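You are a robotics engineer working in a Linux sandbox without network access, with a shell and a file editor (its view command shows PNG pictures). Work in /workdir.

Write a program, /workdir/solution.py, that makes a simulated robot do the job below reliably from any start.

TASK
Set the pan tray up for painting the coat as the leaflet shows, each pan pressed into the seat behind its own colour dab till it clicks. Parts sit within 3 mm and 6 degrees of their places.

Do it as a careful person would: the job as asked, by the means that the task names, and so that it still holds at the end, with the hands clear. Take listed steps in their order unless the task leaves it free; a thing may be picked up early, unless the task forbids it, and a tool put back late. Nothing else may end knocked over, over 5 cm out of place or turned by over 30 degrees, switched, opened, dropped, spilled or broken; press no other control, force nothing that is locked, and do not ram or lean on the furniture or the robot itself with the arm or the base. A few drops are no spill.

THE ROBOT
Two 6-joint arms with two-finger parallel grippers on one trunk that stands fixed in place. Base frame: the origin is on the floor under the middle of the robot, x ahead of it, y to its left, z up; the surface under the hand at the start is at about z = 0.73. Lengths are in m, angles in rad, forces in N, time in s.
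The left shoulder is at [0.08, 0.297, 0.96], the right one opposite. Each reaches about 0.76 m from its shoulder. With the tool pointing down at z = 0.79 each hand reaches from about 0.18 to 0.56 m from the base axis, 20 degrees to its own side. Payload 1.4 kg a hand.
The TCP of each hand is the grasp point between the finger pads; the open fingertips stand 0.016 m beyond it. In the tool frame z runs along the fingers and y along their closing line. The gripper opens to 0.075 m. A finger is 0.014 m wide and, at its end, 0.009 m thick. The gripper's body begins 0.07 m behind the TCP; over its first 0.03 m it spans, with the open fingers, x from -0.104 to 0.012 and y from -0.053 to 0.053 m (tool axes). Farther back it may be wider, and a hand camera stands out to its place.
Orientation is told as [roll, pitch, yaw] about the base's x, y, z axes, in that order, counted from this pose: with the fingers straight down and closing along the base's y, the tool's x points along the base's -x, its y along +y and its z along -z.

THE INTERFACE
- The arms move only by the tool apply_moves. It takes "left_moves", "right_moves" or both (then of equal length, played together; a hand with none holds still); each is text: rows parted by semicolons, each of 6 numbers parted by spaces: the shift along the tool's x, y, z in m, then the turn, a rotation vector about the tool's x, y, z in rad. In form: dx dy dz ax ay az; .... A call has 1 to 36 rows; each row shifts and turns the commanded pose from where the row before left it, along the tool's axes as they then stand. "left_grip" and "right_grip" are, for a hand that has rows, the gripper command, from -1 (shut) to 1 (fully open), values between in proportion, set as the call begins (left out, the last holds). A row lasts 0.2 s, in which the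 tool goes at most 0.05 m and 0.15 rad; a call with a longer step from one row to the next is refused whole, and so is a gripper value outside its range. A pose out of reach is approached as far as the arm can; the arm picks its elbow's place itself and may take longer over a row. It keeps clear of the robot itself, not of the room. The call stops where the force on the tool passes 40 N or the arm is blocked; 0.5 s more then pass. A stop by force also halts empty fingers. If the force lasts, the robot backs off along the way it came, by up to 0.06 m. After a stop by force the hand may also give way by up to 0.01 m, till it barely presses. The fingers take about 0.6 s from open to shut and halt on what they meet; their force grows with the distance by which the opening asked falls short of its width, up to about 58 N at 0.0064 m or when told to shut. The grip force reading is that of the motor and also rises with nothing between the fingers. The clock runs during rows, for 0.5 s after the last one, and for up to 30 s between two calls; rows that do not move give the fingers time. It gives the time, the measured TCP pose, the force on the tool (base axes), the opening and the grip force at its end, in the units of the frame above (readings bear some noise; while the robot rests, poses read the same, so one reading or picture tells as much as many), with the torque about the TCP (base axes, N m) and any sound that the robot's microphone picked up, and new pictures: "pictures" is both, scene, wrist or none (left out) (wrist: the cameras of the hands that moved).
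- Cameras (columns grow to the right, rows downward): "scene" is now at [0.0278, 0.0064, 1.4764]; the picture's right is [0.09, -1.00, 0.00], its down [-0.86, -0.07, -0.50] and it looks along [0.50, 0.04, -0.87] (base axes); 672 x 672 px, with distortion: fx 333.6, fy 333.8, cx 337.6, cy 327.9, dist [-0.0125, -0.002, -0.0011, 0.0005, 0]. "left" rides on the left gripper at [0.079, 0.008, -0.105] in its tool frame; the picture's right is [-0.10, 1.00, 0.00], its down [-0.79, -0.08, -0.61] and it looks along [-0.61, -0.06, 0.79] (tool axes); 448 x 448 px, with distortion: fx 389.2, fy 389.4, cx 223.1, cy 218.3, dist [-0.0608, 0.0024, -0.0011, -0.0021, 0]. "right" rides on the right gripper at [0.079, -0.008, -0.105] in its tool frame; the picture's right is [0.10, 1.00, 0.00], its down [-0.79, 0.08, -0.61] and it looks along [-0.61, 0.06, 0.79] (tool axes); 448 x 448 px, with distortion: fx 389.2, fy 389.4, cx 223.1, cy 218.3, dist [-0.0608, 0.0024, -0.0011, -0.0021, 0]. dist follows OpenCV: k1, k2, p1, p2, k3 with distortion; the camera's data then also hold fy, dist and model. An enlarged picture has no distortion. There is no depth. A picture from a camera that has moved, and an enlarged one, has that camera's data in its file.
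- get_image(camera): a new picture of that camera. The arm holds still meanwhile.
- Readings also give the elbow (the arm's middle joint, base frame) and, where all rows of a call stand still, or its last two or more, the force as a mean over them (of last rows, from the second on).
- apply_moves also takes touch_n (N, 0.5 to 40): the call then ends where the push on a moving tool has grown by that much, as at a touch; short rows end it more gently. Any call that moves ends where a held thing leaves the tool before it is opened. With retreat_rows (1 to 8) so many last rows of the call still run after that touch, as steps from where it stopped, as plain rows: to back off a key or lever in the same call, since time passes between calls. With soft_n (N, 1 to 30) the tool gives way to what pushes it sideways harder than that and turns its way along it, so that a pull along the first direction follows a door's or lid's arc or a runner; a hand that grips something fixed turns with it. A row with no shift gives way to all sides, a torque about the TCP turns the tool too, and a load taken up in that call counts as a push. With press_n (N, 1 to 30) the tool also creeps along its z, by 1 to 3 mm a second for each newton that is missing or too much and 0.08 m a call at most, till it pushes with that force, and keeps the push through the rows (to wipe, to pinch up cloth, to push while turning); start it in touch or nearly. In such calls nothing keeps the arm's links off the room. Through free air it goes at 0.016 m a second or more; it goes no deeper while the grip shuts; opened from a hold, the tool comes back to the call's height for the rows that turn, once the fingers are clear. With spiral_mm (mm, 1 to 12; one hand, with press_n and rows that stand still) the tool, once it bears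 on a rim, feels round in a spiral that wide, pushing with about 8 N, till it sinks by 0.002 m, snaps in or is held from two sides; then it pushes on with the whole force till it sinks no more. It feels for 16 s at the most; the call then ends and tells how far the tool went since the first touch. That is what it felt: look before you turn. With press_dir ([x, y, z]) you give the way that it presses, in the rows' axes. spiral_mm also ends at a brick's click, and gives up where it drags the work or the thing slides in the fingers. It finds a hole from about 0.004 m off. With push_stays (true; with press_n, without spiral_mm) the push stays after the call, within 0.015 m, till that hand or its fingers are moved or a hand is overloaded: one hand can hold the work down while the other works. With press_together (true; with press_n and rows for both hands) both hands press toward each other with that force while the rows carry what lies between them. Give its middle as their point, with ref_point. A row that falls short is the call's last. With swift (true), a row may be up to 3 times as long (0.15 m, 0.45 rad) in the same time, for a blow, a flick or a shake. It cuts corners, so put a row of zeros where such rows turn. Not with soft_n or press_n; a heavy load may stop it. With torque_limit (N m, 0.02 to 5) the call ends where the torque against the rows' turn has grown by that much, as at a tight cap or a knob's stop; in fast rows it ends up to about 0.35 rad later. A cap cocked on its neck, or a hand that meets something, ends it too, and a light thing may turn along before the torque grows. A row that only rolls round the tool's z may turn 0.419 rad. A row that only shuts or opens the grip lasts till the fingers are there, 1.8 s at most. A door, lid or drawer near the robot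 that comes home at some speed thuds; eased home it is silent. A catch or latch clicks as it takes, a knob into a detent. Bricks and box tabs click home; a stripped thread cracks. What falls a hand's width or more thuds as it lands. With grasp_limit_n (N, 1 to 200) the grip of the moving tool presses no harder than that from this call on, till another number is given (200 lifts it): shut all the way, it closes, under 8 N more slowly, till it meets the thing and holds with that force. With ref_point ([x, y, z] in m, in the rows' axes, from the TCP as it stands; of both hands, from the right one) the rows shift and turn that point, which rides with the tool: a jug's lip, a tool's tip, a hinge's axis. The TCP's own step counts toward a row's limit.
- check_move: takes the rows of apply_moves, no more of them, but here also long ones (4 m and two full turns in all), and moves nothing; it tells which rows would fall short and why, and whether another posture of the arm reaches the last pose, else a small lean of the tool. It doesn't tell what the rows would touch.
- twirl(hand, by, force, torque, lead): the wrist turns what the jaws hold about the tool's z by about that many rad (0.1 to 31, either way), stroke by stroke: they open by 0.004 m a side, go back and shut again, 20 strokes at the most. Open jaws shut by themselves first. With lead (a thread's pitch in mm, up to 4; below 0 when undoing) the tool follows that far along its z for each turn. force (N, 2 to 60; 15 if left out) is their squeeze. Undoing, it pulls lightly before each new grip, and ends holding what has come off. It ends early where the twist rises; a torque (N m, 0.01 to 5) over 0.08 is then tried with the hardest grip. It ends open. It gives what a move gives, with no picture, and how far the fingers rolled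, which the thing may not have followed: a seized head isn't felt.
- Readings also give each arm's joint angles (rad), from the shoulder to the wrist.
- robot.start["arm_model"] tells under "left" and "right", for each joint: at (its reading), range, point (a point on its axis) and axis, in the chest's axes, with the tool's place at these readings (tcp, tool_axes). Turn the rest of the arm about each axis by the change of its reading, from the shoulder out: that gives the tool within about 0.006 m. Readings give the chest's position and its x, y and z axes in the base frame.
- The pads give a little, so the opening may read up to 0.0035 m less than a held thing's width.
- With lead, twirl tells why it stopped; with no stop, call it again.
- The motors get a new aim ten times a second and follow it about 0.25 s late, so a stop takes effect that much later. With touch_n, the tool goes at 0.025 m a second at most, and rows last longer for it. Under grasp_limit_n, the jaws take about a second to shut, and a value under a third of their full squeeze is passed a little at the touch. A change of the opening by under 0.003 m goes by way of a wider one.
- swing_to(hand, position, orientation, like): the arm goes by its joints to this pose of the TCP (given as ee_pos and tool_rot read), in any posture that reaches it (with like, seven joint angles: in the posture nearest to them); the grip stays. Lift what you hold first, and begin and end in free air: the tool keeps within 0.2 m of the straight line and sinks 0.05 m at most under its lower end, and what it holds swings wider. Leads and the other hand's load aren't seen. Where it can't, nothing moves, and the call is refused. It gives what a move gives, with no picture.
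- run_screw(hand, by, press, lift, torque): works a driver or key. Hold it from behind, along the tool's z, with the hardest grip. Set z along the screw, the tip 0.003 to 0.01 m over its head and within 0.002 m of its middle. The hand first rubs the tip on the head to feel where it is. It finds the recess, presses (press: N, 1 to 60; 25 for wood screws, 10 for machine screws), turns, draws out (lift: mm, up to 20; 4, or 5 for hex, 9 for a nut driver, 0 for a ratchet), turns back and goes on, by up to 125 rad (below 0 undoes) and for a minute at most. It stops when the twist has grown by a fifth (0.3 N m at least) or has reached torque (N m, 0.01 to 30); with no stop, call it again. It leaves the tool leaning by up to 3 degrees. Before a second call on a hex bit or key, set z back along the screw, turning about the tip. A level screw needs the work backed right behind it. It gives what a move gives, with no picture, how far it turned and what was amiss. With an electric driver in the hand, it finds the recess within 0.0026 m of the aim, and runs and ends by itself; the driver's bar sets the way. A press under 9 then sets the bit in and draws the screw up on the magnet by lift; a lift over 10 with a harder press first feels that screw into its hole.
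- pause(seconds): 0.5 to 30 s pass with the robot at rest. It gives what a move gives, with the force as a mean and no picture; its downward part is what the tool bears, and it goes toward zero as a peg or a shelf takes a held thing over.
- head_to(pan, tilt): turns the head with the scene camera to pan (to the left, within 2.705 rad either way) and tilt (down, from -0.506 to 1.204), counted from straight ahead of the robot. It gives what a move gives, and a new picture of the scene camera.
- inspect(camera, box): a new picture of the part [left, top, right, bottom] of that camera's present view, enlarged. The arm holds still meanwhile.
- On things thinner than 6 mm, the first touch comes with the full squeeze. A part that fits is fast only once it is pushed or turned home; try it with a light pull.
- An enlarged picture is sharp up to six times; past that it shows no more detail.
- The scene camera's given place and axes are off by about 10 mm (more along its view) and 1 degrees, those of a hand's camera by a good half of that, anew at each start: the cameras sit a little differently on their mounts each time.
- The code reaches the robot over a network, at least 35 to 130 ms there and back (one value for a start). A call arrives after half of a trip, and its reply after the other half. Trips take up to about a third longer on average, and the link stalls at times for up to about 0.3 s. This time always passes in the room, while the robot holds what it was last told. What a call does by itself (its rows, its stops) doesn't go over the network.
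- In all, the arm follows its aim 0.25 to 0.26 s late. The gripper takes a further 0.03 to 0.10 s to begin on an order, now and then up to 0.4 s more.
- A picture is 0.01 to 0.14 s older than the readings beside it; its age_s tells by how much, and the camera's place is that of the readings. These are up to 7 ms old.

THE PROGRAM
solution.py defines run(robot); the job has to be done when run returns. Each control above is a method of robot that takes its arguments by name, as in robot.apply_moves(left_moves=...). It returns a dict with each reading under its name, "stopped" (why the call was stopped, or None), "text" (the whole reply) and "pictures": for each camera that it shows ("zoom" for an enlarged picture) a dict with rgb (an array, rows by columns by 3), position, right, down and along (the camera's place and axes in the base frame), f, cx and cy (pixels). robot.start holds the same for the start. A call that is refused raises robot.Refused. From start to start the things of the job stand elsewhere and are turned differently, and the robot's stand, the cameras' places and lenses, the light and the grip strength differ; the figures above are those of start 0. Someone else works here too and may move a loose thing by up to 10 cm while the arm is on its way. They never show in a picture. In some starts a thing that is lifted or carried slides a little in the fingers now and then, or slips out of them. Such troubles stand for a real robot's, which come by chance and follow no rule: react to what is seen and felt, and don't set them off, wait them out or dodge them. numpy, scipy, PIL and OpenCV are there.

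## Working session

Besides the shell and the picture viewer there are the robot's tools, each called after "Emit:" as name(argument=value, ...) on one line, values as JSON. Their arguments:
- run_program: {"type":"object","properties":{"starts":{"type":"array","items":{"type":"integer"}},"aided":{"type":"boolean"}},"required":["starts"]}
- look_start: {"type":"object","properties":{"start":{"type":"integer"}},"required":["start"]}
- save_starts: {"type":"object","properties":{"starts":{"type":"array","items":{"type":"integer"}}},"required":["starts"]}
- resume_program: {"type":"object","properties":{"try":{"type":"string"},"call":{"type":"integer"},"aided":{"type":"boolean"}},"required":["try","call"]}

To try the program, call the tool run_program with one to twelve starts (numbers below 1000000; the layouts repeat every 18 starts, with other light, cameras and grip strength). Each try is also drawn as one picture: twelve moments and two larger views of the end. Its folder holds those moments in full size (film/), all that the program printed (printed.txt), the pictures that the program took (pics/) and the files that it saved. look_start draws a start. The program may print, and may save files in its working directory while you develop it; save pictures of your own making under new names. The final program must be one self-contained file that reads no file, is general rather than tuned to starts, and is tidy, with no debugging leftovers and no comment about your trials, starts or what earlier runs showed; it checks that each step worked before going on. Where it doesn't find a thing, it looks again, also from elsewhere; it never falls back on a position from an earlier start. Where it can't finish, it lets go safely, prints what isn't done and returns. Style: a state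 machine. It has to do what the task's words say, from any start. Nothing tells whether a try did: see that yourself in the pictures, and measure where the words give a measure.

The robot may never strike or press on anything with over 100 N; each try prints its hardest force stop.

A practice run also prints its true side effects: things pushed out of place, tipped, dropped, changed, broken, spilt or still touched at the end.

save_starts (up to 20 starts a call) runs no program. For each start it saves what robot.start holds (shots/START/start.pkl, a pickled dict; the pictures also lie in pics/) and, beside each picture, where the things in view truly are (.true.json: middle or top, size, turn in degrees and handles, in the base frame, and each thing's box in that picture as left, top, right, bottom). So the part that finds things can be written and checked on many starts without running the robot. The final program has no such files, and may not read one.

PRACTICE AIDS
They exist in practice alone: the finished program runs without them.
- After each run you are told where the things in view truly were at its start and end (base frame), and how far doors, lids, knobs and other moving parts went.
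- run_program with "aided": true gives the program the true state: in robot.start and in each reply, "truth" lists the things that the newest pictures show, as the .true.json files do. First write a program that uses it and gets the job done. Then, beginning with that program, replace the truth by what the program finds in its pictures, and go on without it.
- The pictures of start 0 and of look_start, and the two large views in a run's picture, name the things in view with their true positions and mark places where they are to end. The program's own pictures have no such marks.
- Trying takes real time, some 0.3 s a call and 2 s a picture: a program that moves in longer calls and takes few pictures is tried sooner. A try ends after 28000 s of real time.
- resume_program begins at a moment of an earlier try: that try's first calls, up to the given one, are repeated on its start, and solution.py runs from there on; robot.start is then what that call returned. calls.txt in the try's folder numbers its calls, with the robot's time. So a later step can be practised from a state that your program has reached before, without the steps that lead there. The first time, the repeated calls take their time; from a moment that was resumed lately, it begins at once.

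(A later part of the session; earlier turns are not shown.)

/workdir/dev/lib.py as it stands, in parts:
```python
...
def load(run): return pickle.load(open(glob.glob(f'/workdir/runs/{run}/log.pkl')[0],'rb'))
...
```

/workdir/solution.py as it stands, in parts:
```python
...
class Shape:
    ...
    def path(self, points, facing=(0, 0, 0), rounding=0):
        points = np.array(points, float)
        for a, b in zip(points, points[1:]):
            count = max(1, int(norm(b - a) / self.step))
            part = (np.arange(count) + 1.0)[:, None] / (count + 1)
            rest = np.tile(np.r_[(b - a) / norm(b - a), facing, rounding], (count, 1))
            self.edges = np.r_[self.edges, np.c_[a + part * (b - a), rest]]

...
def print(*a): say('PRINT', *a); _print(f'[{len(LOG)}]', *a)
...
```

```bash
cd /workdir; cat src/p7*.py
```

```text
# ----------------------------------------------------------------------------- the state machine

# The head's pan and tilt, and the share of the tray's edges that must show from there.
HEAD_AIMS = [(0.0, 1.05, 0.86), (-0.15, 0.95, 0.8), (0.15, 1.15, 0.75), (0.0, 1.0, SURE)]
ZOOM_SPOTS = np.array([(0, 160, 0), (30, -290, 0)])         # on the mat
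LOOKOUTS = [(-250, -1), (230, 1), (-20, 1), (-480, -1)]     # along the mat, and which arm looks from there
TRIES = 10                                  # mishaps with one part before it is given up
# The way along which a part that stands on the rim of its seat is slid: along the tool's x and y.
SWEEP = [(0, 0), (-1.5, 0), (1.5, 0), (0, 1), (0, -1), (-2, 0), (-4, 0), (-1, 0), (2, 0), (4, 0), (0, 0)]
ARM_ERROR = (10, 10, 6, 1.7, 1.7, 1.7)      # how far a hand may be from where it is thought to be
# How far a part may be from where it is thought to be in the tool frame.
JUST_GRASPED, CARRIED, SLID = (0.7, 0.7, 0.7, 1, 1, 1), (0.7, 0.1, 0.7, 0.15, 1, 0.15), (3, 0.3, 3, 0.3, 4, 0.3)
BRUSH_CARRIED, BRUSH_SLID = (0.3, 1.5, 0.1, 0.1, 0.3, 1.5), (0.3, 0.3, 3, 0.3, 4, 0.3)      # along and across it


class Job:
    """Each state does one step, checks it, and gives the next state."""

    def __init__(self, robot):
        self.robot = robot
        self.arms = [Arm(name, robot.start, self.call) for name in ("left", "right")]
        self.world = self.part = self.leg = self.arm = None
        self.boxes = []                     # the parts of the scene camera's picture that are enlarged
        self.backdrops = []                 # those pictures at first, if every part was found in them
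        self.mend = pose()                  # takes the scene camera's told pose to its true one
        self.fixes = None                   # what was known of the arm before it went for the part
        self.grip = None                    # the pose of the held part in the tool frame
        self.eased = False                  # whether the held part has been slid into its seat
        self.catches = 0                    # how many hold a pan, by the sounds
        self.mishaps = 0                    # since the last part went home
        self.surveyed = False               # whether the table was looked over since a part was last moved

    def run(self):
        state = self.start
        while state:
            try:
                state = state()
            except Trouble as trouble:
                print(f"{self.part.name if self.part else 'Looking'}: {trouble}")
                self.mishaps += 1
                state = self.recover if self.world and self.mishaps < 3 * TRIES else self.finish

    def call(self, control, **arguments):
        """Uses a control of the robot, and listens: a pan snaps into its catch, and pops out of it."""
        try:
            reply = getattr(self.robot, control)(**arguments)
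        except self.robot.Refused as refusal:
            raise Trouble(f"{control} was refused: {refusal}") from None
        for sound in re.findall("snap|pop", str(reply.get("heard"))) if self.arm else []:
            if sound == "pop":
                self.catches -= 1
                for part in self.world.parts:
                    part.fast = False
                    part.jarred |= norm(part.goal[:2, 3] - self.arm.tool[:2, 3]) < 55
                continue
            if self.part and self.part.shape is PAN:
                self.part.clicked, self.part.fast, self.part.jarred = True, True, False
            self.catches = min(self.catches + 1, len(self.clicked()))
        return reply

    # States.

    def start(self):
        """Swings the arms out of the way, and finds the tray, the leaflet and the colour dabs."""
        for arm in self.arms:
            arm.follow([arm.rest])
        for pan, down, least in HEAD_AIMS:
            scene = View(self.call("head_to", pan=pan, tilt=down)["pictures"]["scene"])
            rough = find_tray(scene)
            self.boxes = [scene.box_round(spot, 135) for spot in apply(rough, ZOOM_SPOTS)]
            seen, support = refine_tray(self.zooms(rough), rough)
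            if support < least:
                continue
            self.boxes = [scene.box_round(spot, 135) for spot in apply(seen, ZOOM_SPOTS)]
            tray = pose((*seen[:2, 3], MAT_TOP), Z * gap(pose(), seen)[5])
            self.mend = tray @ inv(seen)
            views = self.zooms(tray)
            self.world = World(tray, find_leaflet(views, tray), read_dabs(views[0], tray))
            self.world.search(views)
            self.backdrops = views if all(part.T is not None for part in self.world.parts) else []
            return self.choose
        return self.finish

    def survey(self):
        """Looks over the table again with the arms out of the way."""
        world = self.world
        self.park()
        views = self.zooms(world.mat)
        world.follow_tray(views)
        for part in world.parts:
            if part.T is not None and not part.clicked:
                world.track(views, part)
        if self.part is None or self.part.tries < TRIES / 2:
            for view, earlier in zip(views, self.backdrops):
                view.erase_unchanged(earlier)
        world.search(views)
        self.surveyed = True
        return self.choose

    def seek(self):
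        """Looks for a missing part with the hands' cameras."""
        world = self.world
        for along, side in LOOKOUTS:
            self.arm = next(arm for arm in self.arms if arm.side == side)
            self.park(but=self.arm)
            x, y, _ = world.mat[:3, 3]
            self.travel(pose((max(x - 170, 280), y + along, MAT_TOP + 170), DOWN), OPEN)
            view = self.arm.see()
            self.take_bearing(view)
            take_light(view, world.mat)
            view.hide(self.things(but=world.parts))
            world.search([view])
            if self.part.T is not None:
                break
        return self.choose

    def choose(self):
        """Takes the leaflet's next step, and plans how to carry its part. A loose pan comes first."""
        self.part = self.leg = None
        if not all(arm.fixes for arm in self.arms):
            return self.calibrate
        due = self.doubted()[::-1] + [part for part in self.world.parts if not part.home]
        part = self.part = next((part for part in due if part.tries < TRIES), None)
        if part is None or part.shape is BRUSH and not self.world.rest.home:
            return self.finish if self.surveyed else self.survey
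        if part.T is None:
            part.tries += 1
            return self.seek if self.surveyed and part.tries % 2 else self.survey
        if part.post:
            return self.revisit
        part.toppled |= part.shape.round and tilt(part.T) > 45
        self.leg = plan_leg(self.world, self.arms, part)
        if self.leg is None:
            part.tries += 2
            raise Trouble("no hand can get hold of it")
        self.arm, self.fixes = self.leg.arm, self.leg.arm.fixes
        self.park(but=self.arm)
        return self.approach

    def calibrate(self):
        """Measures an arm's camera mount against its fingers, and the arm against the tray."""
        arm = self.arm = next(arm for arm in self.arms[::-1] if not arm.fixes)
        self.park(but=arm)
        base = SHOULDER * (1, arm.side, 0)
        x, y, _ = self.world.tray[:3, 3] - base
        for nearer, aside in ((0, 0), (25, 4), (10, -5)):
            swing = pose(base, Z * (np.degrees(np.arctan2(y, x)) + aside * arm.side))
            self.travel(swing @ pose((min(np.hypot(x, y) - 50, 445) - nearer, 0, MAT_TOP + 90), DOWN), OPEN)
            view = arm.see()
            mount = find_mount(view, arm.mount, arm.width)
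            if mount is None:
                continue
            arm.mount, view.camera = mount, arm.tool @ mount
            if any(self.take_bearing(view, doubt=doubt) for doubt in (1, 1.6, 2.2)):
                return self.choose
        raise Trouble(f"the {arm.name} hand's camera does not make out the fingers and the tray")

    def approach(self):
        """Brings the hand over the part and finds the part there. If it lies otherwise, the plan is void."""
        part, leg = self.part, self.leg
        self.travel(raised(leg.start @ leg.entry, 38), leg.opening)
        if not self.spot(reach=1):
            part.failed.append((self.arm, leg.start @ leg.entry))
            part.tries += 1
            return self.survey
        if part.toppled:
            part.T = either_way(self.arm.see(), part.shape, part.T)
        off = gap(leg.start, likest(part.shape, part.T, leg.start))
        otherwise = (norm(off[:3]) > 4 or norm(off[3:]) > 6) and part.tries % 2 == 0
        if otherwise or norm(off[3:]) > 45 or self.arm.leeway(leg.start @ leg.entry) < 0:
            part.tries += 1
            return self.choose
        return self.grasp

    def grasp(self):
        """Lowers the fingers round the part and shuts them."""
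        arm, part, leg = self.arm, self.part, self.leg
        aim = likest(part.shape, part.T, leg.start) @ leg.entry
        tips = apply(aim, np.array([(7, 0, 16), (-7, 0, 16)]))[:, 2].min()
        up = Z - aim[:3, 1] * aim[2, 1]     # along the pads
        arm.attain(pose(up / up[2] * (apply(part.T, part.bulk)[:, 2].max() + 6 - tips)) @ aim, 2, 4)
        if not self.spot(reach=0.3):
            raise Trouble("it is not where it was")
        leg.start = likest(part.shape, part.T, leg.start)
        aim, tipping = leg.start @ leg.entry, abs(leg.entry[2, 1]) > 0.1
        if tipping:                         # the upper finger must get over the wall first
            arm.attain(raised(aim, 9), 2, 3)
        arm.attain(aim, min(1.5, leg.play / 3), 0.9)
        miss = gap(inv(leg.entry), inv(arm.tool) @ leg.start)
        if tipping:                         # and draws it over a little: upright, the pads would pin it down
            arm.grip(leg.opening - 2 * leg.play)
            draw = -1.2 * part.shape.half[2] * aim[2, 1] * aim[:3, 1] * (1, 1, 0) / norm(aim[:2, 1])
            arm.follow([pose(draw - Z * norm(draw) / 8) @ aim], 4)
        arm.grip(0)
        self.surveyed = False
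        if abs(arm.width - leg.width + 1.5) > 4:
            raise Trouble("the fingers did not close on it")
        self.grip, part.T, self.eased = moved(inv(leg.hold), miss * (1, 0, 1, 0, 1, 0)), None, False
        return self.carry

    def carry(self):
        """Lifts the part, sees how it sits in the fingers, and takes it to over its next place."""
        arm, leg = self.arm, self.leg
        arm.lift(18)
        self.feel(arm.see(), JUST_GRASPED)
        self.travel(self.seating())
        return self.line_up if leg.last else self.set_down

    def line_up(self):
        """Steers the part to just over its seat, by pictures that show both."""
        arm, part = self.arm, self.part
        for attempt in range(8):
            off = (self.off_seat() - np.r_[Z * (part.depth + 5), 0, 0, 0]) / (1 if attempt < 5 else 1.7)
            if norm(off[:2]) < 2.5 and abs(off[2]) < 4.5 and norm(off[3:]) < 2.5:
                return self.press
            if not arm.steer(raised(self.seating(), part.depth + 5), 1.2, 3):
                arm.lift(6)
        raise Trouble("it does not line up with its seat")

    def press(self):
        """Lowers the part into its seat. A pan is pressed till it clicks; the others only drop in."""
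        arm, part = self.arm, self.part
        arm.sink(self.seating(), 18 if part.shape is PAN else 14, 12)
        off = np.zeros(6) if part.fast or self.eased else self.off_seat()
        sunk = off[2] < 0.8 and norm(off[:2]) < 2.2 if part.shape is PAN else off[2] < 2.8
        arm.relax(9 if part.fast else 4)
        if not (sunk or part.fast):
            return self.ease_in
        return self.centre if part.shape is BRUSH else self.release

    def ease_in(self):
        """Slides the part lightly over the rim that it stands on, by pictures, till it drops into its seat."""
        arm, part = self.arm, self.part
        heights, rims = [self.off_seat()[2]], [arm.tool[2, 3]]
        sight = (arm.tool @ self.grip - arm.tool @ arm.mount)[:3, 3]
        for spot in SWEEP:
            for _ in range(8):
                height, rim = np.median(heights), np.median(rims)
                # The camera tells a part's distance poorly, but the rim's height is known.
                bias = sight[:2] / sight[2] * np.clip(height - part.depth, -4, 4)
                by = gap(arm.tool, self.seating())
                way = by[:2] + bias + arm.tool[:2, :2] @ spot
                if norm(way) < 0.5 or arm.lead[:2] @ way > 12 * norm(way):
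                    break
                step = way * np.clip(0.7, 1.2 / norm(way), 2.5 / norm(way))
                arm.nudge(np.r_[step, np.clip(-5 - arm.lead[2], -2, 2), 0.5 * by[3:]])
                heights.append(self.off_seat()[2])
                rims.append(arm.tool[2, 3])
                if part.fast or rims[-1] < rim - min(height, part.depth) / 2:
                    self.eased = True
                    arm.nudge(-0.7 * arm.lead * (1, 1, 0, 0, 0, 0))
                    return self.press
        raise Trouble("it does not go into its seat")

    def centre(self):
        """Slides a brush along in its notches, by pictures, till its middle is at its place."""
        arm, along = self.arm, self.leg.end[:3, 0]
        for _ in range(10):
            off = self.off_seat()[:3] @ along
            if abs(off) < 0.5 or arm.lead[:3] @ along * np.sign(off) < -12:
                break
            lighter = -Z * (arm.lead[2] + 1) / 2
            arm.nudge(np.r_[lighter - along * np.clip(2 * off, -2, 2), 0, 0, 0])
        return self.release

    def set_down(self):
        """Stands the part on the mat."""
        arm, part, leg = self.arm, self.part, self.leg
        self.feel(arm.see())
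        aim = leg.end @ inv(self.grip)
        arm.follow([raised(aim, 10)], 10)
        arm.sink(aim, 12, 10)
        if arm.tool[2, 3] > aim[2, 3] + 20:
            raise Trouble("the hand does not get it down to the mat")
        arm.relax(4)
        part.relays += 1
        part.clicked = part.fast = False
        return self.release

    def release(self):
        """Opens the fingers as far as there is room, and draws them up clear of the part."""
        arm, part, leg = self.arm, self.part, self.leg
        obstacles = self.world.obstacles()
        tool = leg.end @ inv(self.grip)
        room = [clearance(obstacles, raised(tool, 2)[None], hand_cloud(leg.width + 2 * play), 2)[0] for play in PLAYS]
        part.T, self.grip = leg.end, None
        arm.grip(leg.width + 2 * max(play for play, left in zip(PLAYS, room) if left >= min(room[0], 1.5)))
        self.withdraw()
        return self.check if leg.last else self.survey

    def revisit(self):
        """Goes back for a close look at a part that may have left its seat."""
        self.arm, tool = self.part.post
        self.park(but=self.arm)
        self.travel(tool, OPEN)
        return self.check

    def check(self):
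        """Sees whether the part sits in its seat."""
        arm, part = self.arm, self.part
        view = arm.see()
        known = self.take_bearing(view)
        T, support = self.find(view, 2)
        T = either_way(view, part.shape, T) if part.toppled else T
        seen, part.post = known and support > SURE, (arm, arm.tool)
        part.crooked = norm(part.off_goal(T)[3:])
        part.home = part.clicked and part not in self.doubted() if part.shape is PAN else seen and part.sits(T)
        if part.home:
            part.T, self.mishaps = part.goal, 0
        elif part.shape is PAN and (part.sits(T, 2) if seen else part.clicked):
            return self.secure
        else:
            print(f"{part.name}: it does not sit in its seat")
            part.T, part.post, part.clicked = T if support > SURE else None, None, False
            part.tries += 1
        return self.choose

    def secure(self):
        """Presses on a pan in its seat with the shut fingertips. If it was loose, it clicks."""
        arm, part = self.arm, self.part
        aim = plan_push(self.world, arm, part)
        self.travel(raised(aim, 20), PUSH_OPENING)
        if not self.take_bearing(arm.see()):
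            raise Trouble("the hand's camera does not make out the tray")
        arm.attain(raised(aim, 6), 2, 3)
        arm.sink(aim, 22, 14)
        arm.relax(4)
        part.home = part.fast = part.clicked = part.fast or part.clicked and part.crooked < 3
        part.jarred = False
        part.tries += 1
        if self.catches < len(self.clicked()) and not self.doubted():
            part = max(self.clicked(), key=lambda pan: pan.crooked)
            part.home = part.fast = part.clicked = False
        if not part.clicked:
            print(f"{part.name}: it does not click, and is to be set in anew")
            part.post = None
        self.withdraw()
        return self.choose

    def recover(self):
        """Frees the hand after a mishap: what it still holds is stood on the mat."""
        arm, part, leg = self.arm, self.part, self.leg
        if part:
            part.tries += 1
        if self.holding():
            if part.fast:
                return self.release
            part.failed.append((arm, leg.end @ leg.hold))
            arm.lift(18)
            self.leg = plan_put_down(self.world, part, leg, self.grip)
            self.travel(self.leg.end @ inv(self.grip))
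            return self.set_down
        if leg and self.grip is None:
            part.failed.append((arm, leg.start @ leg.entry))
            arm.fixes = self.fixes
        self.grip = None
        if arm:
            self.let_go()
        return self.survey

    def finish(self):
        """Clears the hands away and tells what is left undone."""
        if self.world is None:
            print("Not done: the tray was not found.")
            return None
        try:
            if self.arm:
                self.let_go()
            self.park()
        except Trouble as trouble:
            print(f"Not done: the arms are not parked; {trouble}")
        for part in self.world.parts:
            if not part.home:
                print(f"Not done: {part.name} is not in its place.")
        if self.catches < len(self.clicked()):
            print("Not done: a pan has popped out of its catch.")
        return None

    # Helpers.

    def holding(self):
        return self.grip is not None and self.arm.width > max(self.leg.width - 5, 1)

    def clicked(self):
        return [part for part in self.world.parts if part.clicked]

    def doubted(self):
        """The pans that may be loose: those by the hand at a pop, and any other while a catch is still open."""
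        return [part for part in self.clicked() if part.jarred or not part.fast and self.catches < len(self.clicked())]

    def zooms(self, mat):
        """Enlarged pictures of the scene camera that together show the table."""
        views = []
        for box in self.boxes:
            view = View(self.call("inspect", camera="scene", box=box)["pictures"]["zoom"])
            view.camera = self.mend @ view.told
            take_light(view, mat)
            views.append(view)
        return views

    def park(self, but=None):
        for arm in self.arms:
            if arm is not but and norm(arm.tool[:3, 3] - arm.rest[:3, 3]) > 40:
                arm.follow(arm.route(arm.rest, self.world.obstacles(), hand_cloud(arm.width), 18))

    def travel(self, goal, opening=None):
        """Takes the hand, and what it holds, to a pose or as near over it as is safe."""
        arm = self.arm
        if self.grip is None:
            cloud, margin = np.r_[hand_cloud(arm.width), hand_cloud(opening)], 18
        else:
            cloud, margin = np.r_[hand_cloud(arm.width), np.insert(apply(self.grip, self.part.bulk), 3, 0, axis=1)], 12
        arm.follow(arm.route(goal, self.world.obstacles(), cloud, margin), opening=opening)

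    def seating(self):
        """The tool's pose that puts the part, as it now sits in the fingers, in its next place."""
        tool = (self.leg.end @ inv(self.grip))[None]
        room = clearance(self.world.obstacles(), tool, hand_cloud(self.leg.width + 2), 1)[0]
        if self.arm.leeway(tool)[0] < -2 or room < -1.5:
            raise Trouble("it sits badly in the fingers")
        return tool[0]

    def off_seat(self):
        """The shift and turn from its seat to the held part, by a picture that shows both."""
        view = self.arm.see()
        self.feel(view)
        if not self.take_bearing(view) and not self.take_bearing(view, doubt=1.6):
            raise Trouble("the hand's camera does not make out the tray")
        return gap(self.leg.end, self.arm.tool @ self.grip)

    def withdraw(self):
        """Draws the hand straight up from between the parts."""
        arm = self.arm
        clear = arm.tool[2, 3] + 26
        for _ in range(3):
            if arm.tool[2, 3] < clear:
                arm.lift(clear + 5 - arm.tool[2, 3])

    def let_go(self):
        """Opens shut fingers, after lowering what they hold till it stands, and draws a low hand up."""
        arm = self.arm
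        if self.grip is not None:
            arm.sink(arm.tool, 12, 10)
        arm.relax(4)
        if arm.opening == 0 and arm.width > 1:
            arm.grip(arm.width + 7)
        if arm.tool[2, 3] < MAT_TOP + 70:
            self.withdraw()

    def things(self, but):
        """The hand and the parts, as (pose, shape), save for some parts."""
        arm = self.arm
        found = [(arm.tool, hand_shape(arm.width + 3))]
        found += [(part.T, part.shape) for part in self.world.parts if part.T is not None and part not in but]
        if self.grip is not None and self.part not in but:
            found.append((arm.tool @ self.grip, self.part.shape))
        return found

    def take_bearing(self, view, stands=False, doubt=1):
        """Learns where the hand truly is from the tray, or the brush stands, if the picture shows them well."""
        arm, world = self.arm, self.world
        seated = [part for part in world.parts if part.home]
        tray = TRAY.holding([(part.seat, part.shape) for part in seated])
        shape, known, least = (STANDS, world.mat, 0.6) if stands else (tray, world.tray, max(arm.clarity - 0.2, 0.58))
        view.hide(self.things(but=seated))
        T, support, _ = locate(view, shape, known, doubt * np.array(ARM_ERROR))
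        if support > least:
            arm.learn(known @ inv(T) @ arm.tool)
            arm.clarity += 0 if stands else (support - arm.clarity) / 4
            view.camera = arm.tool @ arm.mount
        return support > least

    def find(self, view, reach):
        """The part's pose and its support, in a picture whose camera's place is well known."""
        part = self.part
        view.hide(self.things(but=[part]))
        seated = norm(part.off_goal(part.T)[:3]) < 12
        if part.shape is BRUSH:
            T = likest(BRUSH, pose((*part.T[:2, 3], part.goal[2, 3]), part.T[:3, :3]), part.T) if seated else part.T
            return locate(view, BRUSH, T, (reach, reach, 0.1, 0.1, 0.1, 2))[:2]
        return locate(view, part.look.sunk(part.depth) if seated else part.look, part.T, (reach, reach, 4, 5, 5, 5))[:2]

    def spot(self, reach):
        """Whether the part is under the hand. With no better landmark near, it tells where the hand truly is."""
        arm, part, world = self.arm, self.part, self.world
        view, place = arm.see(), part.T[:2, 3]
        on_stands = part.shape is BRUSH and part.T[2, 3] > MAT_TOP + 10
        if self.take_bearing(view) if world.on_tray(part.T) else on_stands and self.take_bearing(view, stands=True):
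            part.T, support = self.find(view, 5 * reach)
        else:
            view.hide(self.things(but=[part]))
            lean = 7 if world.uneven(part, part.T) else 1.5
            for doubt in (reach, 1.8 * reach):
                seen, support, _ = locate(view, part.look, part.T, doubt * np.array((10, 10, 6, lean, lean, 6)))
                if support > SURE:
                    break
            if norm(seen[:2, 3] - place) > 12:
                if not part.tries:
                    return False
                take_light(view, world.mat)
                support *= world.misfit(view, part, seen) < 3 and norm(gap(seen, part.T)[:3]) < 40
            if support > SURE:
                part.T = world.laid(part, pose((*place, 0), seen[:3, :3]))
                arm.learn(part.T @ inv(seen) @ arm.tool)
        if support <= SURE:
            part.T = None
            part.sought.append(place)
        return support > SURE

    def feel(self, view, spread=CARRIED):
        """Measures how the held part sits in the fingers, and so follows it if it slides."""
        arm, part = self.arm, self.part
        if not self.holding():
            raise Trouble("it has slipped from the fingers")
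        view.hide(self.things(but=[part]))
        held, look, wider, axes = arm.tool @ self.grip, part.look, SLID, arm.tool[:3, :3]
        if part.shape is BRUSH:
            spread, wider, axes = BRUSH_CARRIED, BRUSH_SLID, levelled(BRUSH, held)[:3, :3]
        elif norm((off := part.off_goal(held))[:2]) < 3:
            look = look.sunk(min(part.depth + off[2], part.depth))
        seen, support, _ = fit([view], look, held, spread, frame=axes)
        if support < 0.8:
            slid, better, _ = locate(view, look, held, wider, axes)
            seen = slid if better > support + 0.13 else seen
        self.grip = inv(arm.tool) @ seen


def run(robot):
    Job(robot).run()
```

```bash
cd /workdir; cat src/p6*.py; cat dev/hook.py
```

```text
# ---------------------------------------------------------------------------------- planning

PLAYS = (1.8, 2.8, 4, 6)                    # how far each finger may open to let go
PICK_PLAYS = np.array((7, 3.5, 2.2))        # and to get round a part
SEAT_WEIGHT, MAT_WEIGHT = 2.5, 0.5          # how much an awkward hand counts there
RELAY_COST = 4.0
PUSH_OPENING = 4.0
STRAINED = 9.0                              # a pick that costs more calls for the finer holds
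# The part of a shape that the pads may bear on, and the axes along which they close, with a cost.
PINCHES = {PAN: (PAN.half, [(Y, 0), (X, 0.5)]), REST: (REST.half, [(Y, 0), (X, 1.5)]),
           DIPPER: ((4, 19, 15), [(Y, 0)]), DISH: ((4, 26, 9), [(Y, 0)]), BRUSH: ((40, 5, 3), [(Y, 0)])}
# A wall's distance from the middle, its width between flat pads, and how the tool may lean along it.
WALLS = {DIPPER: (17.5, 3.5, (-15, 0, 15)), REST: (0, 8, range(-50, 51, 10))}
# The tool's pose on a part and the width between the pads: once shut, and as the fingers go round it.
HOLD = np.dtype([("pose", float, (4, 4)), ("width", float), ("entry", float, (4, 4)), ("gape", float),
                 ("cost", float), ("skew", float), ("start", float, (4, 4)), ("play", float)])


@functools.cache
def holds_of(shape, fine):
    """The ways to pinch a shape. A scant pinch costs more; skew is how far it lies beside the middle."""
    face, axes = PINCHES[shape]
    pad = np.array([(x, 0, z) for x in np.arange(-6.5, 7) for z in np.arange(-7.5, 16)])
    grid = ((range(0, 360, 5), range(-8, 9, 4), range(-16, 10, 2)) if fine
            else (range(0, 360, 10), [0], np.arange(-6, 10, 1.25)))
    found = []
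    for (axis, extra), angle, aside, depth in itertools.product(axes, *grid):
        H = spin(Z, 90 * axis[0]) @ spin(Y, angle) @ pose((aside, 0, depth - 16))
        touched = apply(H, pad)
        touched = touched[(abs(touched) <= face).all(1)]
        if len(touched) > 25:
            middle, width = touched.mean(0), 2 * shape.half @ axis
            cost = extra + 2 * np.log(250 / len(touched)) + norm(middle[:2]) / 8
            # The thin brush rest may be met at a slant: it swivels as the pads close.
            for slant in (0, 13, -13, 26, -26) if fine and shape is REST and axis is Y and H[2, 2] < 0 else [0]:
                entry = pose(middle, Z * slant) @ pose(-middle) @ H
                gape, skew = width + 0.8 * abs(slant), norm(middle[:2])
                found.append((H, width, entry, gape, cost + abs(slant) / 4, skew, pose(), 0))
    return np.array(found + (tipping_holds(shape) if fine and shape in WALLS else []), HOLD)


def tipping_holds(shape):
    """Pinches on top of a wall that is met at a tilt, for a longer reach: the part tips as the pads close."""
    out, width, leans = WALLS[shape]
    found = []
    for yaw, lean, tip, depth in itertools.product((0, 180), leans, range(15, 56, 5), (15, 12, 9)):
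        middle = np.array([0, out, shape.half[2] - depth / 2])
        H = pose(middle, Z * yaw) @ spin(Y, 180 + lean) @ pose((0, 0, depth / 2 - 16))
        entry = pose(middle, -X * tip) @ pose(-middle) @ H
        found.append((H, width, entry, width + depth * tip // 60, 45 / depth + tip / 6, out, pose(), 0))
    return found


class Leg:
    """One carry of a part: with this arm and hold, from one pose of the part to another."""

    def __init__(self, cost, arm, pick, end, last):
        self.cost, self.arm, self.pick, self.end, self.last = cost, arm, pick, end, last
        self.hold, self.width, self.entry, self.start, self.play = pick[["pose", "width", "entry", "start", "play"]][0]
        self.opening = min(pick["gape"][0] + 2 * self.play, OPEN)


def efforts(arm, part, holds, T, obstacles, play, entering=False):
    """For each hold of a part at a pose: its cost, and the look-alike pose that suits it best."""
    poses, widths = (holds["entry"], holds["gape"]) if entering else (holds["pose"], holds["width"])
    alike = T @ np.array(part.shape.same)
    tools = alike[:, None] @ poses
    room = arm.leeway(tools).clip(-1)
    lean, eye = 180 - tilt(tools), tools[..., 2, :3] @ CAMERA
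    cost = 10 * np.exp(-room / 6) + (lean / 25) ** 2 + ((90 - eye).clip(0) / 40) ** 2
    for tool in (tool for failed_arm, tool in part.failed if failed_arm is arm):
        near = norm(tools[..., :3, 3] - tool[:3, 3], axis=-1) < 25
        cost += 3 * near * (np.sum(tools[..., :3, :3] * tool[:3, :3], axis=(-2, -1)) > 2.95)
    cost[(room < 0) | (lean > 62) | (cost > cost.min(0) + 4)] = np.inf
    for width in np.unique(widths):
        live = np.isfinite(cost) & (widths == width)
        if live.any():
            clear = clearance(obstacles, tools[live], hand_cloud(width + 2 * play), 7).clip(0)
            cost[live] += np.where(clear > 0.8, 4 * np.exp(-clear / 1.5), np.inf)
    return cost.min(0), alike[cost.argmin(0)]


def cheapest(holds, count):
    return holds[np.argsort(holds["cost"])[:count]]


def picks(arm, part, obstacles, fine):
    """The holds with the cost of taking a part up by them, its look-alike pose and each finger's play."""
    holds = holds_of(part.shape, fine).copy()
    by_play = [efforts(arm, part, holds, part.T, obstacles, play, True) for play in PICK_PLAYS]
    costs, starts = map(np.array, zip(*by_play))
    costs += 14 / PICK_PLAYS[:, None] - 2
    choice = costs.argmin(0), np.arange(len(holds))
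    holds["cost"] += costs[choice]
    holds["start"], holds["play"] = starts[choice], PICK_PLAYS[choice[0]]
    return cheapest(holds, 400)


def carrying(arm, part, holds, T, obstacles, last):
    """The cheapest carry to a pose by one of these holds."""
    cost, ends = efforts(arm, part, holds, T, obstacles, PLAYS[0] if last else PICK_PLAYS[0])
    totals = holds["cost"] + (SEAT_WEIGHT * cost + (holds["skew"] / 5) ** 2 if last else MAT_WEIGHT * cost)
    k = totals.argmin()
    return Leg(totals[k], arm, holds[[k]], ends[k], last)


def landings(world, part, obstacles, stance):
    """Poses of a part at roomy places on the mat, handy for both arms."""
    spots = np.array([world.mat @ pose((x, y, 0)) for x in range(-150, 136, 15) for y in range(-320, 321, 20)])
    standing = [(T, np.add(half, Z * 40), is_round) for T, half, is_round in obstacles[2:]]
    room = clearance(standing, spots, np.array([[0, 0, 0, part.shape.half.max()]]), 30)
    merit = room - 0.06 * norm(spots[:, :2, 3] - (380, 0), axis=1)
    chosen = []
    for k in np.argsort(-merit):
        if room[k] > 6 and len(chosen) < 7 and all(norm(spots[k] - other) > 60 for other in chosen):
            chosen.append(spots[k])
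    height = -apply(stance, part.bulk)[:, 2].min()
    yaws = range(0, 360 if stance[2, 2] < 0.5 or part.shape is BRUSH else 1 if part.shape.round else 180, 30)
    return [spot @ pose(Z * height, Z * yaw) @ stance for spot in chosen for yaw in yaws]


def placing(arm, part, poses, obstacles, last):
    """The holds, with the cost of putting a part by them at the handiest of some poses."""
    holds = holds_of(part.shape, False).copy()
    weight, play = (SEAT_WEIGHT, PLAYS[0]) if last else (MAT_WEIGHT, PICK_PLAYS[0])
    holds["cost"] += weight * np.min([efforts(arm, part, holds, T, obstacles, play)[0] for T in poses], axis=0)
    return holds


def relays(part, taking, poses, onward, obstacles):
    """The carries to these poses on the mat, each charged with the best of the onward holds from there."""
    legs = []
    for T in poses:
        later = min((holds["cost"] + efforts(arm, part, holds, T, obstacles, PICK_PLAYS[0])[0]).min()
                    for arm, holds in onward.items())
        for arm, holds in taking.items():
            legs.append(carrying(arm, part, holds, T, obstacles, False))
            legs[-1].cost += RELAY_COST + 2 * part.relays + later
    return legs


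def plan_leg(world, arms, part):
    """The best next carry: home if one hold serves well for that, else to a spot on the mat."""
    obstacles = world.obstacles(but=part)
    for fine in (False, True):
        taking = {arm: picks(arm, part, obstacles, fine) for arm in arms}
        easiest = min(holds["cost"][0] for holds in taking.values())
        if easiest < STRAINED:
            break
    legs = [carrying(arm, part, holds, part.goal, obstacles, True) for arm, holds in taking.items()]
    seating = {arm: cheapest(placing(arm, part, [part.goal], obstacles, True), 100) for arm in arms}
    upright = landings(world, part, obstacles, pose())
    least = easiest + RELAY_COST + 2 * part.relays + min(holds["cost"][0] for holds in seating.values())
    if min(leg.cost for leg in legs) > least:
        legs += relays(part, taking, upright, seating, obstacles)
    if best_of(legs) is None and tilt(part.T) > 45 and upright:     # first onto its side, at a handy spot
        standing = {arm: placing(arm, part, upright, obstacles, False) for arm in arms}
        lying = [T for stance in part.shape.stances if abs(stance[2, 2]) < 0.5
                 for T in landings(world, part, obstacles, stance)]
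        legs = relays(part, taking, lying, standing, obstacles)
    return best_of(legs)


def plan_put_down(world, part, leg, grip):
    """A carry that frees the hand of what it holds: to the mat, or else back to where it was."""
    obstacles, hold = world.obstacles(but=part), leg.pick.copy()
    hold["pose"] = inv(grip)
    legs = [carrying(leg.arm, part, hold, T, obstacles, False) for T in landings(world, part, obstacles, pose())]
    return best_of(legs) or Leg(0, leg.arm, hold, leg.start, False)


def plan_push(world, arm, part):
    """A tool pose with the lowest spot of the shut fingertips on the middle of a seated pan."""
    pushes = np.zeros(22, HOLD)
    pushes["pose"] = [pose(Z * PAN.half[2], Z * yaw) @ spin(Y, 180 + lean) @ pose((7 * np.sign(lean), 0, -16))
                      for yaw in (0, 90) for lean in range(-50, 51, 10)]
    pushes["width"] = PUSH_OPENING
    leg = best_of([carrying(arm, part, pushes, part.goal, world.obstacles(but=part), True)])
    if leg is None:
        raise Trouble("the fingertips cannot get at it")
    return leg.end @ leg.hold


def best_of(legs):
    return min((leg for leg in legs if np.isfinite(leg.cost)), key=lambda leg: leg.cost, default=None)


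# ======================= development hook =======================
import pickle, time, traceback, os
np.set_printoptions(suppress=True, linewidth=200, precision=2)
LOG = []; TRACE = []; JOB = [None]; PIC = [0]; T0 = time.time()
def say(*a):
    TRACE.append(f"[{len(LOG)} t{next((l[2]['time_s'] for l in LOG[::-1] if 'time_s' in l[2]),0)}] " + ' '.join(str(x) for x in a))
class Proxy:
    def __init__(s, robot): s._r = robot; s.start = robot.start; s.Refused = robot.Refused
    def __getattr__(s, name):
        def call(**k):
            r = getattr(s._r, name)(**k)
            light = dict(r); light['pictures'] = {c: {a: b for a, b in p.items() if a != 'rgb'} for c, p in r.get('pictures', {}).items()}
            LOG.append((name, k, light))
            if r.get('pictures'): PIC[0] = len(LOG)
            extra = [l for l in r.get('text', '').split('\n') if l.strip() and not any(l.startswith(p) for p in ('time_s', 'left', 'right', 'chest', 'head pan', 'stopped'))]
            if name != 'apply_moves' and r.get('heard'): say('  HEARD', name, r['heard'])
            if name == 'apply_moves' and (r.get('stopped') or 'press_n' in k or 'touch_n' in k or 'heard' in r.get('text', '') or any('short' in l for l in extra)):
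                arm = 'left' if 'left_moves' in k else 'right'
                say('  MOVE', {a: b for a, b in k.items() if 'moves' not in a and a != 'press_dir'}, 'F', r[arm + '_contact_force'], 'w', r[arm + '_width'], (r.get('stopped') or '')[:110], ' | '.join(extra)[:400])
            return r
        return call
def overlay(view, items, name):
    k = 2; im = cv2.resize(np.uint8(255 * (view.rgb / 255.) ** 0.7), None, fx=k, fy=k, interpolation=cv2.INTER_CUBIC)
    cols = [(255, 0, 0), (0, 200, 0), (0, 120, 255), (255, 0, 255), (255, 160, 0)]
    for j, (shape, T) in enumerate(items):
        for u, w in view.outline(shape, T)[1]:
            cv2.circle(im, (int(((u + .5) * k - .5) * 16), int(((w + .5) * k - .5) * 16)), 18, cols[j % 5], -1, cv2.LINE_AA, 4)
    cv2.imwrite(f'ov_{PIC[0]:04d}_{name}.jpg', im[..., ::-1], [cv2.IMWRITE_JPEG_QUALITY, 85])
LASTFIT = []; _fit = fit
def fit(views, shape, *a, **k):
    r = _fit(views, shape, *a, **k); LASTFIT.append((views[0], shape, r)); return r
SNAP = []
def snap(job, name):
    w = job.world
    SNAP.append(dict(name=name, call=len(LOG), pic=PIC[0], grip=job.grip, part=w.parts.index(job.part) if job.part else None,
                     arm=job.arm.name if job.arm else None, tool=job.arm.tool if job.arm else None, mount=job.arm.mount if job.arm else None,
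                     width=job.arm.width if job.arm else None, Ts=[p.T for p in w.parts] if w else None, homes=[p.home for p in w.parts] if w else None,
                     tray=w and w.tray, leg=None if job.leg is None else {k: v for k, v in vars(job.leg).items() if k != 'arm'}))
def wrap(name):
    f = getattr(Job, name)
    def g(job, *a, **k):
        LASTFIT.clear(); before = job.grip; tb = job.arm.tool if job.arm else None; snap(job, 'in ' + name)
        try:
            return f(job, *a, **k)
        finally:
            try: report(job, name, before, tb)
            except Exception: say('report failed', traceback.format_exc()[-300:])
            snap(job, name)
    setattr(Job, name, g)
def report(job, name, before, tb):
    arm, part, leg = job.arm, job.part, job.leg
    best = lambda shape: max((x for x in LASTFIT if (x[1].half == part.shape.half).all()), key=lambda x: x[2][1], default=None)
    if name in ('start', 'survey') and job.world:
        say(name, 'tray', job.world.tray[:2, 3], f'{max(x[2][1] for x in LASTFIT if x[1] is TRAY):.2f}', 'leaflet ' + str(sorted({round(float(x[2][1]), 2) for x in LASTFIT if x[1] is LEAFLET})[::-1][:3]) if name == 'start' else '', 'missing', [p.name for p in job.world.parts if p.T is None], 'doubted', [p.name for p in job.world.parts if p.post and not p.home])
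        for j, v in enumerate({id(x[0]): x[0] for x in LASTFIT if x[1] is not TRAY_ON_MAT and (name != 'start' or x[1] is not TRAY)}.values()):
            overlay(v, [(p.shape, p.T) for p in job.world.parts if p.T is not None] + [(TRAY, job.world.tray), (LEAFLET, job.world.leaflet)], f'{name}{j}')
    elif name == 'choose' and part and leg and part.T is not None:
        a, b = leg.start @ leg.entry, leg.end @ leg.hold
        say(f"== {part.name} at {part.T[:3,3].round(0)} tilt {tilt(part.T):.0f}: {leg.arm.name} c{leg.cost:.1f} w{leg.width:.0f}/{leg.opening:.0f} lean {180-tilt(a):.0f},{180-tilt(b):.0f} slack {slack(posture(leg.arm.side,a)):.0f},{slack(posture(leg.arm.side,b)):.0f}", '' if leg.last else f'via {leg.end[:3,3].round(0)}')
    elif name == 'take_bearing':
        b = max((x for x in LASTFIT if x[1] is STANDS or (x[1].half == TRAY.half).all()), key=lambda x: x[2][1])
        say('  bearing' + (' stands' if b[1] is STANDS else ''), f'{b[2][1]:.2f}', 'd', gap(tb, arm.tool).round(1), '' if job.grip is None else f'off {-part.off_goal(arm.tool @ job.grip).round(1)} lead {arm.lead[:3].round(1)}')
        overlay(b[0], [(b[1], job.world.tray if b[1] is TRAY else job.world.mat)], 'tray')
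    elif name == 'spot':
        b = best(part.shape)
        say('  spot', f'{b[2][1]:.2f}', 'd', gap(tb, arm.tool).round(1), 'err', arm.error(arm.read).round(1))
        overlay(b[0], [(part.look, b[2][0])], 'spot')
    elif name == 'feel' and LASTFIT:
        b = best(part.shape)
        say('  feel', f'{b[2][1]:.2f}', 'w', round(arm.width, 1), 'grip-plan', gap(inv(leg.hold), job.grip).round(1) if job.grip is not None else None)
        overlay(b[0], [(part.look, b[2][0])], 'feel')
    elif name == 'check':
        b = best(part.shape)
        if b and part.T is not None:
            pass
        if b:
            say('  check', f'{b[2][1]:.2f}', 'off', -part.off_goal(b[2][0]).round(1), 'home', part.home); overlay(b[0], [(part.look, b[2][0])], 'check')
    elif name == 'calibrate':
        say('  mount', arm.mount[:3, 3] - CAMERA * (1, arm.side, 1))
    elif name == 'press' and job.grip is not None:
        say('  pressed:', 'clicked', part.fast, 'eased', job.eased)
    elif name == 'approach':
        pass
    elif name == 'ease_in':
        say('  eased:', job.eased, 'lead', arm.lead[:3].round(1))
    elif name == 'secure':
        say('  secure', part.name, 'catches', job.catches, 'clicked', sum(p.clicked for p in job.world.parts))
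    else:
        say(' ', name)
for _n in ('start', 'survey', 'seek', 'choose', 'take_bearing', 'spot', 'feel', 'check', 'calibrate', 'press', 'recover', 'finish', 'revisit', 'secure', 'approach', 'ease_in'):
    if hasattr(Job, _n): wrap(_n)
_sink = Arm.sink
def sink(arm, T, *a):
    n = len(LOG); _sink(arm, T, *a); say('  sink', len(LOG) - n, 'miss', gap(T, arm.tool)[:3].round(1), 'lead', arm.lead[:3].round(1), 'Fz', arm.reply[arm.name + '_contact_force'][2])
Arm.sink = sink
_print = print
def print(*a): say('PRINT', *a); _print(f'[{len(LOG)}]', *a)
def run(robot):
    proxy = Proxy(robot)
    if robot.start['time_s'] > 0:
        pics = {n: robot.get_image(camera=n)['pictures'][n] for n in ('left', 'right')}
        proxy.start = dict(robot.pause(seconds=0.5)); proxy.start['pictures'] = pics
    job = Job(proxy)
    try:
        if 'prepare' in globals(): prepare(job)
        job.run()
    except Exception:
        print(traceback.format_exc())
    finally:
        open('trace.txt', 'w').write('\n'.join(TRACE))
        w = job.world
        pickle.dump(dict(log=LOG, snap=SNAP, tray=w and w.mat, leaflet=w and w.leaflet, tones=w and [p.tone for p in w.parts], mend=job.mend), open('log.pkl', 'wb'))
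        _print('real', round(time.time() - T0), 'cpu', round(time.process_time()), 'calls', len(LOG), 'catches', job.catches, 'pops', sum('pop' in str(l[2].get('heard')) for l in LOG))
```

```bash
cd /workdir; cat > /tmp/q1.py <<'EOF'
import pickle,glob,re,collections,numpy as np,sys,os
sys.path.insert(0,'/workdir')
import importlib.util, __main__
spec=importlib.util.spec_from_file_location('sol','/workdir/solution.py'); sol=importlib.util.module_from_spec(spec); spec.loader.exec_module(sol)
class U(pickle.Unpickler):
    def find_class(s,m,n):
        try: return super().find_class(m,n)
        except Exception: return getattr(sol,n)
cnt=collections.Counter()
for d in sorted(glob.glob('runs/03[5-9]_*')+glob.glob('runs/04*')):
    f=glob.glob(d+'/**/log.pkl',recursive=True)
    if not f: continue
    L=U(open(f[0],'rb')).load()['log']
    for i,(n,k,r) in enumerate(L):
        for key in r:
            if 'out of reach' in key:
                rows=len((k.get('left_moves') or k.get('right_moves')).split(';'))
                print(d[5:],i,key[:5],rows,str(r[key])[:150],'| stopped',r.get('stopped'))
        if r.get('stopped'): print(d[5:],i,'STOP',r['stopped'][:120])
EOF
OMP_NUM_THREADS=1 python3 /tmp/q1.py | cut -c1-230 | head -70
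```

```text
036_start139 247 left  35 row 31 (row 31: joint 4 at its end (1 is at the shoulder); short by 0.011 m and 0.07 rad) | stopped None
036_start142 348 left  19 row 18 (row 18: joint 4 at its end (1 is at the shoulder); short by 0.011 m and 0.017 rad) | stopped None
036_start143 129 right 2 row 1 (row 1: the arm would meet the robot's body; short by 0.007 m and 0.017 rad) | stopped None
036_start143 130 right 2 row 1 (row 1: the arm would meet the robot's body; short by 0.007 m and 0.017 rad) | stopped None
039_start157 250 left  35 row 31 (row 31: joint 4 at its end (1 is at the shoulder); short by 0.006 m and 0.035 rad) | stopped None
042_start151 69 left  10 row 6 (row 6: the arm would meet the robot's body; short by 0.01 m and 0.0 rad) | stopped None
042_start151 75 left  2 row 1 (row 1: the arm would meet the robot's body; short by 0.003 m and 0.0 rad) | stopped None
042_start151 78 left  6 row 3 (row 3: the arm would meet the robot's body; short by 0.009 m and 0.0 rad) | stopped None
042_start151 79 left  4 row 3 (row 3: the arm would meet the robot's body; short by 0.005 m and 0.0 rad) | stopped None
043_start151 96 left  11 row 7 (row 7: the arm would meet the robot's body; short by 0.008 m and 0.0 rad) | stopped None
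043_start151 98 left  2 row 1 (row 1: the arm would meet the robot's body; short by 0.003 m and 0.0 rad) | stopped None
043_start151 144 right 2 row 1 (row 1: the arm would meet the robot's body; short by 0.003 m and 0.017 rad) | stopped None
043_start151 145 right 2 row 1 (row 1: the arm would meet the robot's body; short by 0.003 m and 0.017 rad) | stopped None
043_start151 147 right 2 row 1 (row 1: the arm would meet the robot's body; short by 0.004 m and 0.017 rad) | stopped None
043_start152 66 right 34 row 3 (row 3: joint 4 at its end (1 is at the shoulder); short by 0.01 m and 0.0 rad) | stopped None
044_start161 192 right 3 row 2 (row 2: the arm would meet the robot's body; short by 0.004 m and 0.0 rad) | stopped None
044_start161 193 right 2 row 1 (row 1: the arm would meet the robot's body; short by 0.009 m and 0.0 rad) | stopped None
046_start175 221 left  35 row 32 (row 32: joint 4 at its end (1 is at the shoulder); short by 0.007 m and 0.035 rad) | stopped None
```

```bash
cd /workdir; ls runs/045_start175; cat runs/045_start175/printed.txt; sed -n 1,5p runs/045_start175/calls.txt | cut -c1-300; wc -l runs/045_start175/calls.txt
```

```text
calls.txt
film
film.png
pics
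printed.txt
solution.py
pan 4 of the front row: the hand's camera does not make out the tray
front dipper: it sits badly in the fingers
front dipper: it sits badly in the fingers
front dipper: the left hand does not get to its aim
front dipper: the right arm was stopped: stopped in row 10 (left hand): the arm was blocked (arm near the other arm); the commanded pose is now the measured one
Not done: front dipper is not in its place.
1 2.0 s apply_moves
2 5.7 s apply_moves
3 6.9 s head_to
4 7.4 s inspect
5 7.6 s inspect
697 runs/045_start175/calls.txt
```

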